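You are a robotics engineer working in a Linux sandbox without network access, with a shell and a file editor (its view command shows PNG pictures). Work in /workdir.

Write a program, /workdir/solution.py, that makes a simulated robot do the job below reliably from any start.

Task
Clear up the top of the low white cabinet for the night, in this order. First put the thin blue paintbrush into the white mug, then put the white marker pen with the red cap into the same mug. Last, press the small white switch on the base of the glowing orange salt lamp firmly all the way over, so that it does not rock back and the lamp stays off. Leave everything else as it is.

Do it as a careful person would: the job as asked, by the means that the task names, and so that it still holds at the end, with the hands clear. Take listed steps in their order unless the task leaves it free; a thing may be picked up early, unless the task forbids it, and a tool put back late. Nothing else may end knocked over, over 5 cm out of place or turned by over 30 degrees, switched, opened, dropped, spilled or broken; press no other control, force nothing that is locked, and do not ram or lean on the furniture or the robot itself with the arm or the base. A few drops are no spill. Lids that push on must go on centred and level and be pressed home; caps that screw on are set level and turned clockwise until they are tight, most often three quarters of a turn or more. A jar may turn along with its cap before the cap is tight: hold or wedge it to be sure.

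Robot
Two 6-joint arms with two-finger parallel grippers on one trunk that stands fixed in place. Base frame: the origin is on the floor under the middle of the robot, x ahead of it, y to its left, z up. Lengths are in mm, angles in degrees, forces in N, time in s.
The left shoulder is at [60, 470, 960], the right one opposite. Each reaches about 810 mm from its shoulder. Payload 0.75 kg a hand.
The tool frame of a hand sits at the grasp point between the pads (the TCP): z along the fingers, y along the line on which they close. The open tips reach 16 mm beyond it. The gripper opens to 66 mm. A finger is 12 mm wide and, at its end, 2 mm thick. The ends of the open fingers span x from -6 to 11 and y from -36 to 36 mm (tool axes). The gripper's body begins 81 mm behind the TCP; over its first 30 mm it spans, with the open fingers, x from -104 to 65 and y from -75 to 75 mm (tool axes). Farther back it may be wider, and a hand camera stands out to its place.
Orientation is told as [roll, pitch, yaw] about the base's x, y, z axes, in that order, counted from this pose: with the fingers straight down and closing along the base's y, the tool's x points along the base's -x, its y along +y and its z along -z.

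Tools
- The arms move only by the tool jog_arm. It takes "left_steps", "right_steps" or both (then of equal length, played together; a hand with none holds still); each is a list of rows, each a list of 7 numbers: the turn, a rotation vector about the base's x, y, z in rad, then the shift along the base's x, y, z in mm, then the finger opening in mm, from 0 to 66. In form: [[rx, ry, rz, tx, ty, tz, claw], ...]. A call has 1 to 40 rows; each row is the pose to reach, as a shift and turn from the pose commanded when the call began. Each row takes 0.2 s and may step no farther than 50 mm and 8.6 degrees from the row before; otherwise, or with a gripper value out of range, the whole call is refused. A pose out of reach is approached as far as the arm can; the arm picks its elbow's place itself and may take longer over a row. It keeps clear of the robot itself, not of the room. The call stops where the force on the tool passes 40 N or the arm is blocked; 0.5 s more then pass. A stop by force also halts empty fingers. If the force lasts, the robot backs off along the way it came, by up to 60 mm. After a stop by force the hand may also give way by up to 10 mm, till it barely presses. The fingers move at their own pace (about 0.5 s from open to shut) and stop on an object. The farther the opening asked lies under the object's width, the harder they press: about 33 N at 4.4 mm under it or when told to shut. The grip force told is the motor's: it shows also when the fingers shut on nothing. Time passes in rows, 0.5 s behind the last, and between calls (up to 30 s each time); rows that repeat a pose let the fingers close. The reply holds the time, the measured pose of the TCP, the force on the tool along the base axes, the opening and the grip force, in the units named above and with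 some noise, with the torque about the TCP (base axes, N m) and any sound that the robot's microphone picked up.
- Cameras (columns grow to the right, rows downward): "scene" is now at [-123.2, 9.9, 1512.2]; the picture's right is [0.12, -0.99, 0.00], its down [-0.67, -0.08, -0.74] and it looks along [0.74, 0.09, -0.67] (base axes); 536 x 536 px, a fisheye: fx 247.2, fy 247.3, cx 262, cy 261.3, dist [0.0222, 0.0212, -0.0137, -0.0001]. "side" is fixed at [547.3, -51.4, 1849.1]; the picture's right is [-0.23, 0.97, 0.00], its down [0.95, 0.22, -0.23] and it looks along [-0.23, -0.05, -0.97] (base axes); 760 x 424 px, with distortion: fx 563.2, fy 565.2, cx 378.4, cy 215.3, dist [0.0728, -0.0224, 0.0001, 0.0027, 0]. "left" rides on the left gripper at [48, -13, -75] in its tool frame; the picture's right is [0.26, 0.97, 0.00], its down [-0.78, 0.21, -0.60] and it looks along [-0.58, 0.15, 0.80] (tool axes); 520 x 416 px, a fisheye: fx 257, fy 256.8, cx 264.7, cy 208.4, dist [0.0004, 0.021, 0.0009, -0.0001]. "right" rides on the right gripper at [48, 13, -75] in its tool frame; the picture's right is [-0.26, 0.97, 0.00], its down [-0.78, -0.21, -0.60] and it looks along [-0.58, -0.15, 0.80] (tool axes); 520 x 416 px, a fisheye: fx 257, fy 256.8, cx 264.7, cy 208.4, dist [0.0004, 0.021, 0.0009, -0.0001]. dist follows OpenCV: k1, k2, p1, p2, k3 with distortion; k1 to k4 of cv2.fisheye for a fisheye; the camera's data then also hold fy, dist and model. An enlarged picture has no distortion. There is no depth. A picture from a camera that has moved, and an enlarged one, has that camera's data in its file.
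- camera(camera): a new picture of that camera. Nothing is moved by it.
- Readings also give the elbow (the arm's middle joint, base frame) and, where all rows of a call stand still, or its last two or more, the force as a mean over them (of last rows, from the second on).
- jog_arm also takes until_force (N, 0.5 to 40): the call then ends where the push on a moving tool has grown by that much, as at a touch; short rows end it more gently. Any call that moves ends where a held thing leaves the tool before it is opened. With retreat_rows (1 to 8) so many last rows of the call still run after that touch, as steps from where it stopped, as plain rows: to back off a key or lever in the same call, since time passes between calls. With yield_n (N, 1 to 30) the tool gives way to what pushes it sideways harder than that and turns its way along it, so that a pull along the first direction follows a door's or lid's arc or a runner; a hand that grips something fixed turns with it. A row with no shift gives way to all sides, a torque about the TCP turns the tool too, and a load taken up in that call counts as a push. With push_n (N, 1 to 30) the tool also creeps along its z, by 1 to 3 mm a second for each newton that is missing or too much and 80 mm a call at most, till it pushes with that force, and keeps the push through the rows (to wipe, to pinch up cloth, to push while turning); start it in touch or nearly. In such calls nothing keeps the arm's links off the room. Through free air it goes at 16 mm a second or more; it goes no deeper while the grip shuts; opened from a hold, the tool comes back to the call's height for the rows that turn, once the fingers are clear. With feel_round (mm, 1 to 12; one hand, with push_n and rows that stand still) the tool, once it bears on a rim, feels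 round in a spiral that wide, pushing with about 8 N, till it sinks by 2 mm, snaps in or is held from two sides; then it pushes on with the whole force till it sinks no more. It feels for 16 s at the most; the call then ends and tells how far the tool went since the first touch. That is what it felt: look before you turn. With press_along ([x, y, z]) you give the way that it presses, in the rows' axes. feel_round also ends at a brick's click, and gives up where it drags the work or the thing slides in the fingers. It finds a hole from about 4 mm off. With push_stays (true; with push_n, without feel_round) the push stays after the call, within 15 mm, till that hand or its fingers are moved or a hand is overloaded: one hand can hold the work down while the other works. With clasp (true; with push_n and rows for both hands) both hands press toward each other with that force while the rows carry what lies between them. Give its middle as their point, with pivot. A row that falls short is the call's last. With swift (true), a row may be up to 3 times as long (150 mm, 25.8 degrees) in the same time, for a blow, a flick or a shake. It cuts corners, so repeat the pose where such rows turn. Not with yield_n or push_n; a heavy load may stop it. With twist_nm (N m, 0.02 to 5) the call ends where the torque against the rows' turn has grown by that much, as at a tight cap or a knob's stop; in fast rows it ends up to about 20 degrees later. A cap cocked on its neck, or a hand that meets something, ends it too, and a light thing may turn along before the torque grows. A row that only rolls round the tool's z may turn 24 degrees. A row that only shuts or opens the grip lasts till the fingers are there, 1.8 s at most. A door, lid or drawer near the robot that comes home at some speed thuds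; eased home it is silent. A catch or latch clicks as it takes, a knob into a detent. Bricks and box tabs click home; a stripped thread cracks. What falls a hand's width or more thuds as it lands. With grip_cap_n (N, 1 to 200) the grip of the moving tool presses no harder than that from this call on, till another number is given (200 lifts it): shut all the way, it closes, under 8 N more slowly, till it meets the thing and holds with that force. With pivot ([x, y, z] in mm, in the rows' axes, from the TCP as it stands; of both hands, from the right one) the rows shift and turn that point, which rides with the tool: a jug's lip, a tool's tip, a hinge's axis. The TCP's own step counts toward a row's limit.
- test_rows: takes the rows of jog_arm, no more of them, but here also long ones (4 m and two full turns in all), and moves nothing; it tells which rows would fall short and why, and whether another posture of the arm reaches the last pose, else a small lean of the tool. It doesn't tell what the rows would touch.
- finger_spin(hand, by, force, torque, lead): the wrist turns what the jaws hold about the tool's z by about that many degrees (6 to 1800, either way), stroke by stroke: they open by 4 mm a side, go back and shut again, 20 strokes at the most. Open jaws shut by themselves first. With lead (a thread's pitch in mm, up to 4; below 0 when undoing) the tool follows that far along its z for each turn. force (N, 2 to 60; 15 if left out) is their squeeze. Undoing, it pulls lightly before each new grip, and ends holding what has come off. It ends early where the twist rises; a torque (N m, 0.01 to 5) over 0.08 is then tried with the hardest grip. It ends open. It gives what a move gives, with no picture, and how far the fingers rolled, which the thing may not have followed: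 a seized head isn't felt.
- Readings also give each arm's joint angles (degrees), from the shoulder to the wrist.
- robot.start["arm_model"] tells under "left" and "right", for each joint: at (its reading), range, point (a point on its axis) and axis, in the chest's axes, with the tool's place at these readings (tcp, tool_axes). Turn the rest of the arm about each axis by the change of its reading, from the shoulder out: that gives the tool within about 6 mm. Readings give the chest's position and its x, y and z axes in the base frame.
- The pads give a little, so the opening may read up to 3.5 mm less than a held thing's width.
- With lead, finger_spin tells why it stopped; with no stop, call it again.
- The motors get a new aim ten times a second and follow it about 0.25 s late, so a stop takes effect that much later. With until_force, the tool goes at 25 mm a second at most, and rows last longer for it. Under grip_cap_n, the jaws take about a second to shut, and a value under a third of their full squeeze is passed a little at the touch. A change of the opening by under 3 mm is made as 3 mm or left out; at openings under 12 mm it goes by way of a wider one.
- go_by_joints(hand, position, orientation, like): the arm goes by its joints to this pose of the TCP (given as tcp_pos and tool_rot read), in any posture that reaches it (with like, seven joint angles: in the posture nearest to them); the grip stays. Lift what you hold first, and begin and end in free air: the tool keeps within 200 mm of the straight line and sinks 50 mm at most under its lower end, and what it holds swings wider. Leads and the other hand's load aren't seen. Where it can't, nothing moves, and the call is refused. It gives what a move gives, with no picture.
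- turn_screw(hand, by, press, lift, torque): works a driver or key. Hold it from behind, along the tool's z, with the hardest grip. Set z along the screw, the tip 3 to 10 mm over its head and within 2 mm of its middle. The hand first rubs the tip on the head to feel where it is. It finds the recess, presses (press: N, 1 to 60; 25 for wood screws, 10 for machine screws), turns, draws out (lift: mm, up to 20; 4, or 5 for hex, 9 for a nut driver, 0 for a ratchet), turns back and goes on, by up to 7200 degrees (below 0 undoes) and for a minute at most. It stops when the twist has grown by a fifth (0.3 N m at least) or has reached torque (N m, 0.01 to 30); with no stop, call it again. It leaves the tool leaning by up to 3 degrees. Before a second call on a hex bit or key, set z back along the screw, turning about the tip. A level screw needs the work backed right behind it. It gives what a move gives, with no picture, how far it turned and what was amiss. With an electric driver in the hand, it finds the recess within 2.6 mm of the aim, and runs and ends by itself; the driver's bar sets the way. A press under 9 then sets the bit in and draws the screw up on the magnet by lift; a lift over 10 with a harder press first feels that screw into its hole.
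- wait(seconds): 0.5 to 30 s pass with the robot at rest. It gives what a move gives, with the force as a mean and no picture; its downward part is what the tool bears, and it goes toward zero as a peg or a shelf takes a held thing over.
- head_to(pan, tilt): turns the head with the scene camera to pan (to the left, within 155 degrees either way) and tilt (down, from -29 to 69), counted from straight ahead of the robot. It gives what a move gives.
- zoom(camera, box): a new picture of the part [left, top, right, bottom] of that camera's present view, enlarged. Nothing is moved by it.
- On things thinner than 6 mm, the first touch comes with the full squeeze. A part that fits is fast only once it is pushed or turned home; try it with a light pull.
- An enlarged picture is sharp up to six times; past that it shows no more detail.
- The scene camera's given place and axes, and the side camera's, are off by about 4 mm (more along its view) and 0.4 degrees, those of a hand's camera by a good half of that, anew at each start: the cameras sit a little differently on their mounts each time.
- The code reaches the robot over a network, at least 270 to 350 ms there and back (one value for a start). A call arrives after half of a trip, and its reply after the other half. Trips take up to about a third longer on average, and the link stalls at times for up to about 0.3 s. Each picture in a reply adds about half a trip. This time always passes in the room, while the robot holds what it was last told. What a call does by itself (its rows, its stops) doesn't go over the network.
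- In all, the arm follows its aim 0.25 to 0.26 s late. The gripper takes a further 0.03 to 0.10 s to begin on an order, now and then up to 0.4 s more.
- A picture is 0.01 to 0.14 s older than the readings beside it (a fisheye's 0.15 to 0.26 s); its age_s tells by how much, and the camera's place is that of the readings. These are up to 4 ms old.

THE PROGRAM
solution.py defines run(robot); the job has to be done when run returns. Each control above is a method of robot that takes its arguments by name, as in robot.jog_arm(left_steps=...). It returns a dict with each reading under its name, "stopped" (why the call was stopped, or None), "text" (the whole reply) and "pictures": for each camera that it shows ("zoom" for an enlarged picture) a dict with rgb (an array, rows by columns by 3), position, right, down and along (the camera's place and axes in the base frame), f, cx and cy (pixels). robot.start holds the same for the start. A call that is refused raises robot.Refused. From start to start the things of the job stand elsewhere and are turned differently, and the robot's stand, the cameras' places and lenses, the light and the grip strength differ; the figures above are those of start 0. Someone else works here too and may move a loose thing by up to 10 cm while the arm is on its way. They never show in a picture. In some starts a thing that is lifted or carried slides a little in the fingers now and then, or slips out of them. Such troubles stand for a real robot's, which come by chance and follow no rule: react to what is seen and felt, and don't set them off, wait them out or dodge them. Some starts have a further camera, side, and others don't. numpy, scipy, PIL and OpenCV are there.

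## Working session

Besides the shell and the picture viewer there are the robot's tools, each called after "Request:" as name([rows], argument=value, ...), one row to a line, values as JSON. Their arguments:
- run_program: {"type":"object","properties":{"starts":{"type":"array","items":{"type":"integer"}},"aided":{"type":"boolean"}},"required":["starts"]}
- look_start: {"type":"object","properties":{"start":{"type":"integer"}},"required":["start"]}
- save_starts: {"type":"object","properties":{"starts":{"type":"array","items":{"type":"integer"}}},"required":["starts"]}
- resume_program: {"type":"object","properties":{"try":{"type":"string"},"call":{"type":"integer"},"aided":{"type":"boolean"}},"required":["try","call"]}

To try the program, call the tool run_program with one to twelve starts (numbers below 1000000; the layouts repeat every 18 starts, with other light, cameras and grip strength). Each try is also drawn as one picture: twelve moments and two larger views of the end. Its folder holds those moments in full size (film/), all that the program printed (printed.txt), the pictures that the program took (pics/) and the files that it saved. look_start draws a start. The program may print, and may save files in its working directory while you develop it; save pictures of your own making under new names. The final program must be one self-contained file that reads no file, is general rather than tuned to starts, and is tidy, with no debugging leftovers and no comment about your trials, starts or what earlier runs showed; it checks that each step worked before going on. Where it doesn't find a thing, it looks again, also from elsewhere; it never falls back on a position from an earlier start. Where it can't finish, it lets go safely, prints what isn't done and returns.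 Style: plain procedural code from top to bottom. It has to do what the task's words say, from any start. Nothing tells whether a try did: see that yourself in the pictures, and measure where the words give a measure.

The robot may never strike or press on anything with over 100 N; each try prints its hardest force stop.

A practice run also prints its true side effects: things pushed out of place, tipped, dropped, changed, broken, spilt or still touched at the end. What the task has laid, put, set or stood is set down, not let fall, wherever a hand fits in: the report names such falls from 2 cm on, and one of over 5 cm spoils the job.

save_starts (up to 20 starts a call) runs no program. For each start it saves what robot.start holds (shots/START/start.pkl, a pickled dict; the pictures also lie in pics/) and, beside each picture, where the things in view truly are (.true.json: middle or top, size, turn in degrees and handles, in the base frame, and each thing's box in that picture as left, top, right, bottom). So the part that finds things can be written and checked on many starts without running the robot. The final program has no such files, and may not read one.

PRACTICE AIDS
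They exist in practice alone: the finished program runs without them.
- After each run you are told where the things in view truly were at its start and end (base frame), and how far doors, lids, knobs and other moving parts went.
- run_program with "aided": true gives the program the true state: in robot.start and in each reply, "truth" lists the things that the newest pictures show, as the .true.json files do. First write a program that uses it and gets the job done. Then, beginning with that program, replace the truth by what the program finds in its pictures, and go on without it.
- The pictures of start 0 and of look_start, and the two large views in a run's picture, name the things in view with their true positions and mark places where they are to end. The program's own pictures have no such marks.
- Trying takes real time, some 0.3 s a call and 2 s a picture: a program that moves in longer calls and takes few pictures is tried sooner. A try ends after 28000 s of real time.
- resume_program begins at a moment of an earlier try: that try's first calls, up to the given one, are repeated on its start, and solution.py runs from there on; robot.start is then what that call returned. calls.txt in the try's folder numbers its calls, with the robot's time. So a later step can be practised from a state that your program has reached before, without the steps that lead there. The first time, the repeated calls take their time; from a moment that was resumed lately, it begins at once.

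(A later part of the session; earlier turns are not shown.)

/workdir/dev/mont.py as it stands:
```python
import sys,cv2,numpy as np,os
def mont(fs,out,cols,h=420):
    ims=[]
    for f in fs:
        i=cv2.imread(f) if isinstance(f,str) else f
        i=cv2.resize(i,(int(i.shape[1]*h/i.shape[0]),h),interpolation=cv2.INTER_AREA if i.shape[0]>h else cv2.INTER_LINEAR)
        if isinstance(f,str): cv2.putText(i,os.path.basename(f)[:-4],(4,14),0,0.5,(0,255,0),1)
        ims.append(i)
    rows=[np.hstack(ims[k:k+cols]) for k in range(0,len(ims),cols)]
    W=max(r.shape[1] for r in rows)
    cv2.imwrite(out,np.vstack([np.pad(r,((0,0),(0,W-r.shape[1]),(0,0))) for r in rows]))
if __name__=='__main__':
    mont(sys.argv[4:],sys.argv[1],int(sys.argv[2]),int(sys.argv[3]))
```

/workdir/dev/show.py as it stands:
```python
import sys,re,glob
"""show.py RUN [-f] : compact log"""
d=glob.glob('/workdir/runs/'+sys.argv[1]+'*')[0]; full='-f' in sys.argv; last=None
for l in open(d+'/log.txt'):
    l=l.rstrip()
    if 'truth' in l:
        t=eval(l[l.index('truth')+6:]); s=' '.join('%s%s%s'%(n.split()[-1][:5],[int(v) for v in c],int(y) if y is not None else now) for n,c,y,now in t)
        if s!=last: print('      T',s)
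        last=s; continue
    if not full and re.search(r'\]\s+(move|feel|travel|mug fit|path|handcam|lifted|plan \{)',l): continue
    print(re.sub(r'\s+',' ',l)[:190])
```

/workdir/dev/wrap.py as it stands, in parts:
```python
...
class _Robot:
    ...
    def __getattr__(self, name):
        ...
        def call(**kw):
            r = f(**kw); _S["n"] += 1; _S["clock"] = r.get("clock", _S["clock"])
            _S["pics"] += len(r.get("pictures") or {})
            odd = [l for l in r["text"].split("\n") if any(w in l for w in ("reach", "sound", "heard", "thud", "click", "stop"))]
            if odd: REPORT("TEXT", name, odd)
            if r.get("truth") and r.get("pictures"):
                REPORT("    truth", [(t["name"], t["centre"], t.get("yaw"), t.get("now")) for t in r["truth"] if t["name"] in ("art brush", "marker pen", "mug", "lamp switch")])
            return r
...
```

```bash
cd /workdir && python3 dev/show.py 016_start26 | grep -v -e "\] $" -e "switch \[" -e "survey marker" | cut -c1-175
```

```text
      T brush[545, 277, 745]-48 mug[609, -141, 787]142 pen[476, -165, 749]75 switc[570, 25, 764]5.0
[9 p5 12s] survey brush lying [537.37 270.76 744.7 0.68 -0.74 0. ] 0.95 standing [ 577.88 -140.84 836.69 -0.59 0.14 0.8 ] -0.09
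[9 p5 12s]
[9 p5 12s] plans brush [22.18 21.99 0.79 0.79 0.79 0.79]
[12 p6 28s] look brush [549.23 274.37 741.15 0.7 -0.72 0. ] 0.92
[12 p6 28s] error [11.62 3.38 0. ] 1.6
[14 p7 30s] look brush [549. 275.75 743.47 0.7 -0.72 0.02] 0.92
[14 p7 30s] error [-0.2 1.41 0. ] 0.2
[25 p7 43s] grip brush height 1.6 width 7.0
      T brush[466, 63, 745]-94 mug[609, -141, 787]142 pen[476, -165, 749]75 switc[570, 25, 764]5.0
[44 p11 72s] survey brush lying [469.88 62.48 744.7 -0.04 -1. 0. ] 0.87 standing [ 588.84 -140.22 837.02 -0.6 0.05 0.8 ] -0.09
[44 p11 72s]
[44 p11 72s] plans brush [0.25 0.25]
[47 p12 86s] look brush [467.46 -17.14 743.86 0.04 -1. 0.02] 0.15
[47 p12 86s] PRINT Trying again: the brush is no longer where it lay.
[53 p16 96s] survey brush lying [469.62 62.21 744.7 -0.04 -1. 0. ] 0.86 standing [ 589.38 -139.87 836.2 -0.6 0.13 0.79] -0.09
[53 p16 96s]
[53 p16 96s] plans brush [0.25 0.25]
[56 p17 109s] look brush [466.64 -9.11 743.48 0.03 -1. 0.04] 0.21
[56 p17 109s] error [ -0.02 -71.31 0. ] 3.9
[56 p17 109s] PRINT Trying again: the brush has been moved.
[62 p21 119s] survey brush lying [469.64 62.73 744.7 -0.04 -1. 0. ] 0.86 standing [ 587.54 -145.83 836.02 -0.58 0.18 0.79] -0.09
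[62 p21 119s]
[62 p21 119s] plans brush [0.26 0.25]
[65 p22 132s] look brush [463.19 60. 741.93 0.06 -1. 0.01] 0.36
[65 p22 132s] error [-1.99 -2.67 0. ] 5.9
[67 p23 134s] look brush [462.53 56.43 738.19 0.03 -0.99 0.15] 0.54
[67 p23 134s] error [-2.04 -3.19 0. ] 1.8
[81 p23 150s] grip brush height -2.0 width 6.7
[82 p23 152s] way [ 8.49 18.37 -2.49 1.28 -3.35] 0.13
      T brush[681, -153, 959]-128 mug[609, -141, 787]142 pen[476, -165, 749]75 switc[570, 25, 764]5.0
[86 p24 163s] mug moved [0.44 0.14 0. ]
[86 p24 163s] held errors [24.6 4.64 28.51 -5.53 4.88 -1.22 -4.62 -0.85]
[86 p24 163s] held expected [ 657.5 -157.13 966.26 0.32 0.01 0.95] fit 0.17 tip error [-102.25 -0.49 -3.72]
      T brush[681, -153, 960]-128 mug[609, -141, 787]142 pen[476, -165, 749]75 switc[570, 25, 764]5.0
[87 p25 163s] PRINT Trying again: the brush is not to be seen in the hand.
[88 p25 172s] TEXT jog_arm ['stopped in row 26 (right hand): the held thing left the tool; the commanded pose is now the measured one']
[88 p25 172s] PRINT Trying again: the right arm stopped: stopped in row 26 (right hand): the held thing left the tool; the commanded pose is now the measured one.
      T brush[557, -108, 745]-102 mug[609, -141, 787]142 pen[476, -165, 749]75 switc[570, 25, 764]5.0
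[95 p29 182s] survey brush lying [ 556.47 -110.1 744.7 -0.19 -0.98 0. ] 0.81 standing [ 584.28 -153.4 835.82 -0.61 0.09 0.79] -0.09
[95 p29 182s]
[95 p29 182s] plans brush [3.86 3.98 1.8 1.74 1.7 1.7 ]
[98 p30 198s] look brush [ 597.39 -390.21 744.7 -0.4 0.92 0. ] -0.0
[98 p30 198s] PRINT Trying again: the brush is no longer where it lay.
[104 p34 206s] survey brush lying [ 556.57 -109.66 744.7 -0.19 -0.98 -0. ] 0.81 standing [ 584.91 -149.16 835.78 -0.61 0.09 0.79] -0.09
[104 p34 206s]
[104 p34 206s] plans brush [3.83 3.94 1.75 1.75 1.8 1.9 ]
[107 p35 223s] look brush [560.51 18.53 744.85 -0.15 -0.99 -0. ] 0.2
[107 p35 223s] error [ 7.04 127.67 0. ] 2.5
[107 p35 223s] PRINT Trying again: the brush has been moved.
[113 p39 232s] survey brush lying [ 556.41 -110.21 744.7 -0.19 -0.98 0. ] 0.81 standing [ 584.23 -151.28 836.08 -0.59 0.17 0.79] -0.09
[113 p39 232s]
[113 p39 232s] plans brush [3.84 3.96 1.67 1.6 1.7 1.63]
[116 p40 248s] look brush [ 543. -102.33 745.32 -0.11 -0.99 -0.03] 0.32
[116 p40 248s] error [-7.19 6.97 -0. ] 4.3
[118 p41 250s] look brush [ 541.16 -101.54 741.27 -0.1 -0.99 0.01] 0.42
[118 p41 250s] error [-0.82 0.64 0. ] 0.7
[131 p41 265s] grip brush height -5.0 width 5.4
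      T brush[581, -339, 745]-141 mug[650, -178, 787]-172 pen[476, -165, 749]75 switc[570, 25, 764]5.0
[154 p45 299s] survey brush lying [ 574.69 -331.11 744.7 -0.76 -0.64 0. ] 0.86 standing [ 621.34 -164.29 836.22 -0.58 0.18 0.79] -0.09
[154 p45 299s]
[154 p45 299s] plans brush [0.11 0.16]
[157 p46 312s] look brush [ 575.49 -332.2 740.93 -0.7 -0.71 0.01] 0.65
[157 p46 312s] error [ 3.25 -3.75 0. ] 5.1
[159 p47 315s] look brush [ 576.18 -328.88 744.41 -0.7 -0.71 0. ] 0.71
[159 p47 315s] error [0.7 3.3 0. ] 0.0
[172 p47 329s] grip brush height -3.1 width 7.9
[173 p47 331s] way [ 3.13 17.7 -1.21 1.19 -3.59] 0.14
[175 p47 342s] TEXT jog_arm ['stops so far: 1, the hardest at 40 N', 'stopped in row 3 (right hand): the force on the tool passed its limit at 40 N (the readings are from afte
[175 p47 342s] PRINT Trying again: the right arm stopped: stopped in row 3 (right hand): the force on the tool passed its limit at 40 N (the readings are from after the stop);
[176 p47 351s] TEXT jog_arm ['stops so far: 1, the hardest at 40 N']
[177 p47 352s] TEXT jog_arm ['stops so far: 1, the hardest at 40 N']
[178 p47 353s] TEXT jog_arm ['stops so far: 1, the hardest at 40 N']
[179 p47 354s] TEXT jog_arm ['stops so far: 1, the hardest at 40 N']
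[180 p47 355s] TEXT jog_arm ['stops so far: 1, the hardest at 40 N']
[181 p47 356s] TEXT jog_arm ['stops so far: 1, the hardest at 40 N']
[182 p47 358s] TEXT jog_arm ['stops so far: 1, the hardest at 40 N']
[183 p47 359s] TEXT jog_arm ['stops so far: 1, the hardest at 40 N']
[184 p47 360s] TEXT jog_arm ['stops so far: 1, the hardest at 40 N']
[185 p47 361s] TEXT jog_arm ['stops so far: 1, the hardest at 40 N']
[186 p47 362s] TEXT jog_arm ['stops so far: 1, the hardest at 40 N']
[187 p47 363s] TEXT jog_arm ['stops so far: 1, the hardest at 40 N']
[188 p47 364s] TEXT jog_arm ['stops so far: 1, the hardest at 40 N']
[189 p47 366s] TEXT jog_arm ['stops so far: 1, the hardest at 40 N']
[190 p47 374s] TEXT jog_arm ['stops so far: 1, the hardest at 40 N']
[191 p47 376s] TEXT head_to ['stops so far: 1, the hardest at 40 N']
      T brush[562, -342, 745]-144 mug[650, -178, 787]-172 pen[476, -165, 749]75 switc[570, 25, 764]5.0
[195 p51 376s] survey brush lying [ 559.28 -337.56 744.7 -0.79 -0.61 0. ] 0.85 standing [ 625.94 -161.28 835.74 -0.58 0.2 0.79] -0.09
[195 p51 376s]
[195 p51 376s] PRINT Not done: put the paintbrush into the mug.
[195 p51 376s] PRINT Not done: put the marker into the mug.
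[195 p51 376s] PRINT Not done: switch the lamp off.
```

```bash
cd /workdir && ls runs/016_start26/pics | grep -E "(left|right).png" | tr '\n' ' '; python3 - <<'E'
import sys,glob; sys.path.insert(0,'dev')
from mont import mont
import cv2
fs=sorted(glob.glob('runs/016_start26/pics/*_right.png')+glob.glob('runs/016_start26/pics/*_left.png'))[4:]
mont(fs[:9],'v/a.png',3,380)
E
```

```text
000_left.png 000_right.png 015_left.png 017_left.png 059_right.png 070_right.png 081_right.png 083_right.png 106_right.png 120_right.png 130_right.png 140_right.png 142_right.png 184_right.png 186_right.png 
```

View /workdir/v/a.png

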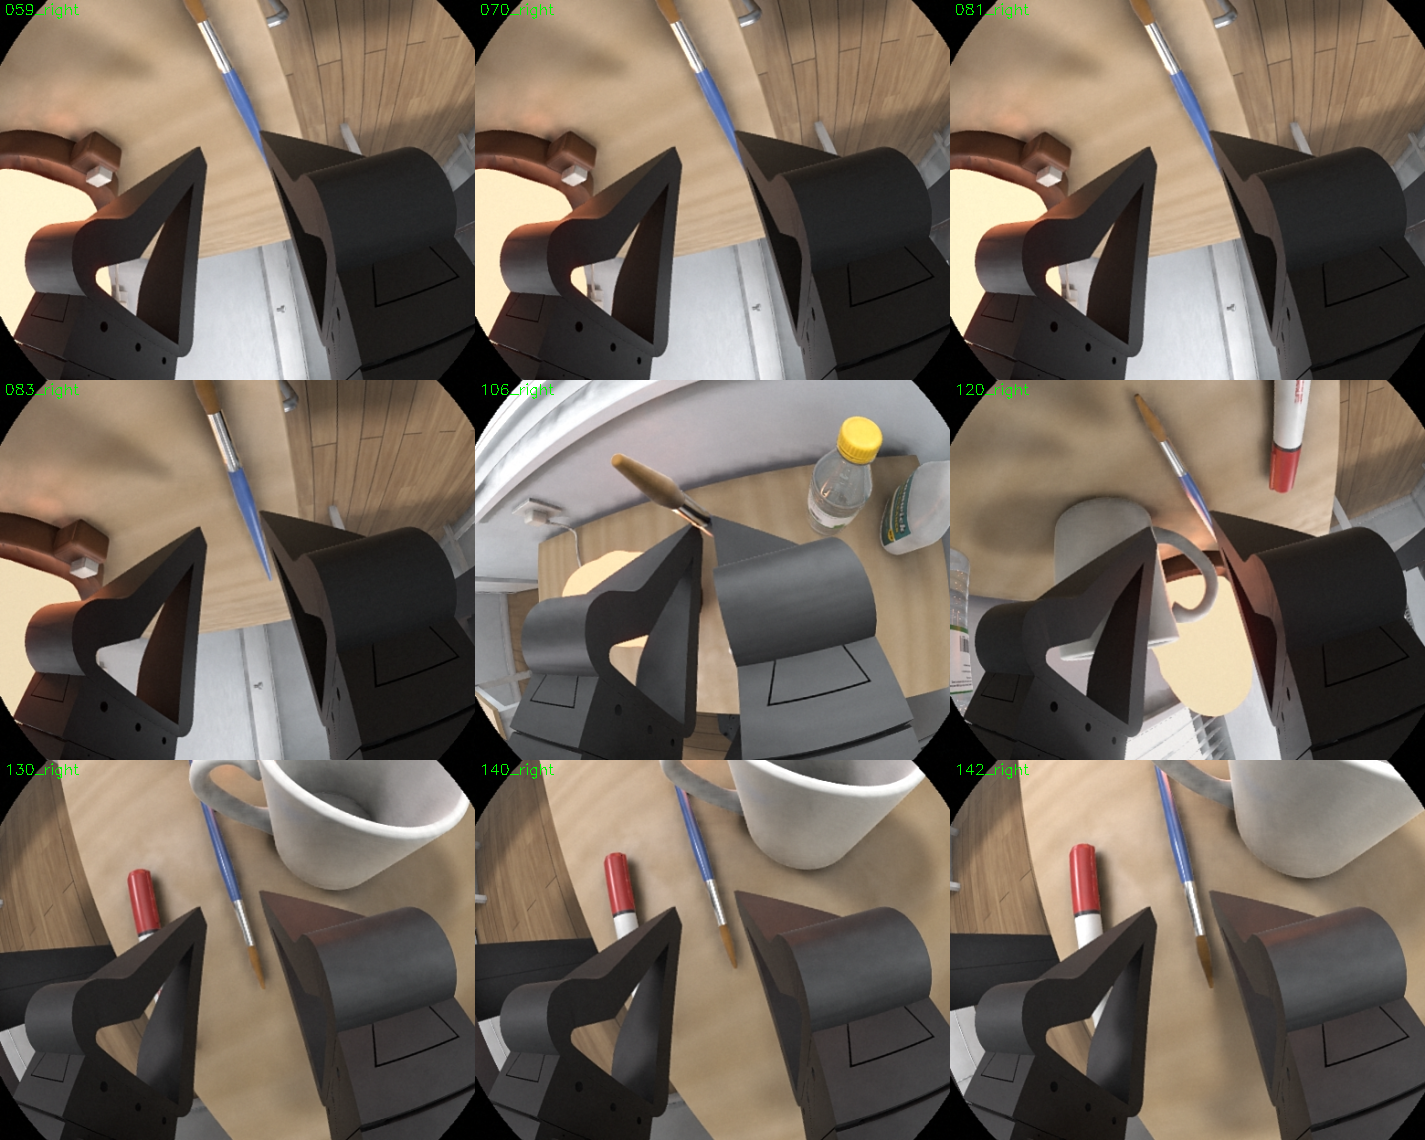

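```bash
cd /workdir && sed -i 's/"heard", "thud", "click", "stop"/"heard", "thud", "click", "stopped"/' dev/wrap.py; python3 dev/show.py 016_start25 -f | grep -v -e "\] $" -e "switch \[" -e "survey marker" -e "stops so far" -e "mug fit" | cut -c1-190 | grep -B14 -A12 "right arm stopped"; echo; python3 dev/show.py 016_start26 -f | grep -E "^\[(6[3-4]|8[2-8]|11[3-6]|13[0-9]|17[2-6]) " | grep -v -e survey -e feel -e "mug fit" -e "switch" | cut -c1-330; ls runs/016_start26/film
```

```text
[53 p13 91s] look brush [382.59 60.7 742.36 0.08 -1. -0.01] 0.69
[53 p13 91s] error [-2. 0.47 0. ] 0.0
[54 p13 92s] move [-0.43 -1.9 -3.33]
[55 p13 94s] move [-2.03 -0.8 -2.43]
[56 p13 94s] move [-0.43 0.7 1.37]
[58 p13 97s] feel 15.8 7.9 [ 1.93 1.78 -0.02] [3.6, 5.3, 4.7]
[59 p13 98s] feel 11.7 4.1 [1.56 0.59 0.01] [-1.3, -1.9, 4.8]
[60 p13 99s] feel 8.6 3.1 [1.31 0.77 0. ] [-1.4, -2.8, 4.3]
[61 p13 100s] feel 6.5 2.1 [1.48 0.63 0.01] [-1.9, -1.9, 4.2]
[62 p13 101s] feel 2.2 4.3 [0.71 0.14 0.01] [-4.5, -5.5, 4.7]
[63 p13 102s] feel 1.3 0.9 [1.29 0.77 0. ] [-0.8, 0.6, 5.0]
[64 p13 103s] feel -1.3 2.6 [1.05 0.34 0.01] [-12.7, -15.3, 8.3]
[65 p13 104s] feel -1.4 0.1 [1.25 0.44 0.01] [-14.1, -19.6, 11.9]
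[66 p13 105s] feel -1.5 0.1 [1.55 0.54 0.01] [-11.9, -14.8, 15.1]
[68 p13 107s] PRINT Trying again: the right arm stopped: stopped in row 1 (right hand): the force on the tool passed its limit at 40 N (the readings are from after the stop); the commanded p
[69 p13 109s] path right 0.14 worst 0.06 [-11.08 -12.14 14.7 -0.07 -2.03 -1.78 -0.11 0.26 1.65 -2.15 -4.17 -5.17]
[70 p13 114s] travel [-1.44 0.96 4.03]
[71 p13 115s] move [-0.34 0.66 0.03]
[73 p13 117s] feel 13.2 6.0 [2.24 0.71 0.01] [2.4, 2.2, 3.9]
[74 p13 118s] feel 10.3 2.9 [2.4 0.89 0.01] [3.0, 4.3, 4.7]
[75 p13 119s] feel 7.1 3.2 [2.26 0.77 0.01] [2.8, 4.2, 4.8]
[76 p13 120s] feel 2.7 4.4 [ 2.1 -0.41 0.04] [-1.3, -2.2, 5.7]
[77 p13 121s] feel -1.5 4.2 [ 1.84 -0.7 0.04] [-4.6, -5.6, 4.5]
[78 p13 122s] feel -1.9 0.4 [ 2.24 -0.19 0.03] [-3.2, -6.8, 7.0]
[79 p13 123s] feel -2.0 0.1 [2.54 0.32 0.03] [-9.3, -12.5, 10.1]
[82 p13 128s] path right 0.0 worst 0.04 [ 0.52 -2.13 0. 0.84 -1.87 -1.1 0.96 -2.74 0.36 -0.59 2.66 -0.67]
[83 p13 136s] travel [ 1.3 5.7 18. ]

[63 p21 124s] path right 0.01 worst 0.04 [-0.26 0.08 -0.27 -0.27 -1.7 -1.07 0.69 3.05 -0.07 1.32 -3.75 -0.27]
[64 p21 132s] travel [ -2.4 -4.78 -15.52]
[82 p23 152s] lifted 6.6
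[82 p23 152s] way [ 8.49 18.37 -2.49 1.28 -3.35] 0.13
[82 p23 152s] path right 0.14 worst 0.05 [-7.95 -6.29 10.05 1.82 2.59 5.59 -6.17 -4.15 -0.5 -1.7 5.4 -3.13]
[83 p23 160s] travel [ 5.2 4.34 32.68]
[84 p23 162s] move [ 0.4 1.74 -35.62]
[85 p23 163s] move [ 0.7 1.44 -0.42]
[86 p24 163s] mug moved [0.44 0.14 0. ]
[86 p24 163s] held errors [24.6 4.64 28.51 -5.53 4.88 -1.22 -4.62 -0.85]
[86 p24 163s] held expected [ 657.5 -157.13 966.26 0.32 0.01 0.95] fit 0.17 tip error [-102.25 -0.49 -3.72]
[87 p25 163s] handcam
[87 p25 163s] PRINT Trying again: the brush is not to be seen in the hand.
[87 p25 163s] path right 0.15 worst 0.06 [-4.41 -7.84 8.13 -1.46 3.96 4.21 4.16 0.61 1.41 3.79 -2.14 0.53]
[88 p25 172s] TEXT jog_arm ['stopped in row 26 (right hand): the held thing left the tool; the commanded pose is now the measured one']
[88 p25 172s] PRINT Trying again: the right arm stopped: stopped in row 26 (right hand): the held thing left the tool; the commanded pose is now the measured one.
[113 p39 232s]
[113 p39 232s] plans brush [3.84 3.96 1.67 1.6 1.7 1.63]
[113 p39 232s] plan {'hand': 'right', 'hold': array([62.69, 0. , 57.25, -0.83, 0. , -0.56]), 'bank': np.float64(-0.6091296750951599), 'laid': array([ 567.72, -320.31, 744.7 , -0.69, -0.72, 0
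[114 p39 241s] path right 0.01 worst 0.04 [-0.77 -0.06 -1.73 -0. -2.59 1.19 0.82 1.45 -1.08 1.06 -4.26 0.36]
[115 p39 248s] travel [ -3.91 -1.61 -11.79]
[116 p40 248s] look brush [ 543. -102.33 745.32 -0.11 -0.99 -0.03] 0.32
[116 p40 248s] error [-7.19 6.97 -0. ] 4.3
[131 p41 265s] grip brush height -5.0 width 5.4
[132 p41 267s] lifted 5.4
[132 p41 267s] path right 0.23 worst 1.27 [-3.07 -9.06 1.91 -4.78 11.88 -4.69 6.3 -1.64 5.1 1.24 -3.5 3.84]
[133 p41 272s] travel [1.4 1.53 4.7 ]
[134 p41 273s] move [0.3 0.93 5.3 ]
[135 p41 274s] move [-2. -1.37 -1.6 ]
[172 p47 329s] grip brush height -3.1 width 7.9
[173 p47 331s] lifted 7.9
[173 p47 331s] way [ 3.13 17.7 -1.21 1.19 -3.59] 0.14
[173 p47 331s] path right 0.12 worst 0.02 [ 3.91 -9.51 16.06 -0. 2.81 3.3 -7.36 -5.45 5.87 -0.83 -3.04 0.18]
[174 p47 340s] travel [ 7.72 -0.69 -4.89]
[175 p47 342s] TEXT jog_arm ['stops so far: 1, the hardest at 40 N', 'stopped in row 3 (right hand): the force on the tool passed its limit at 40 N (the readings are from after the stop); th
[175 p47 342s] PRINT Trying again: the right arm stopped: stopped in row 3 (right hand): the force on the tool passed its limit at 40 N (the readings are from after the stop); the commanded 
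[175 p47 342s] path right 0.11 worst 0.08 [ 4.35 -5.77 11.22 6.4 2.7 -4.33 5.27 3.47 -2.43 8.38 0.91 4.35]
[176 p47 351s] TEXT jog_arm ['stops so far: 1, the hardest at 40 N']
[176 p47 351s] travel [-2.79 -2.93 0.62]
00_0s.png
01_21s.png
02_39s.png
03_61s.png
04_86s.png
05_118s.png
06_139s.png
07_181s.png
08_223s.png
09_275s.png
10_316s.png
11_378s.png
```

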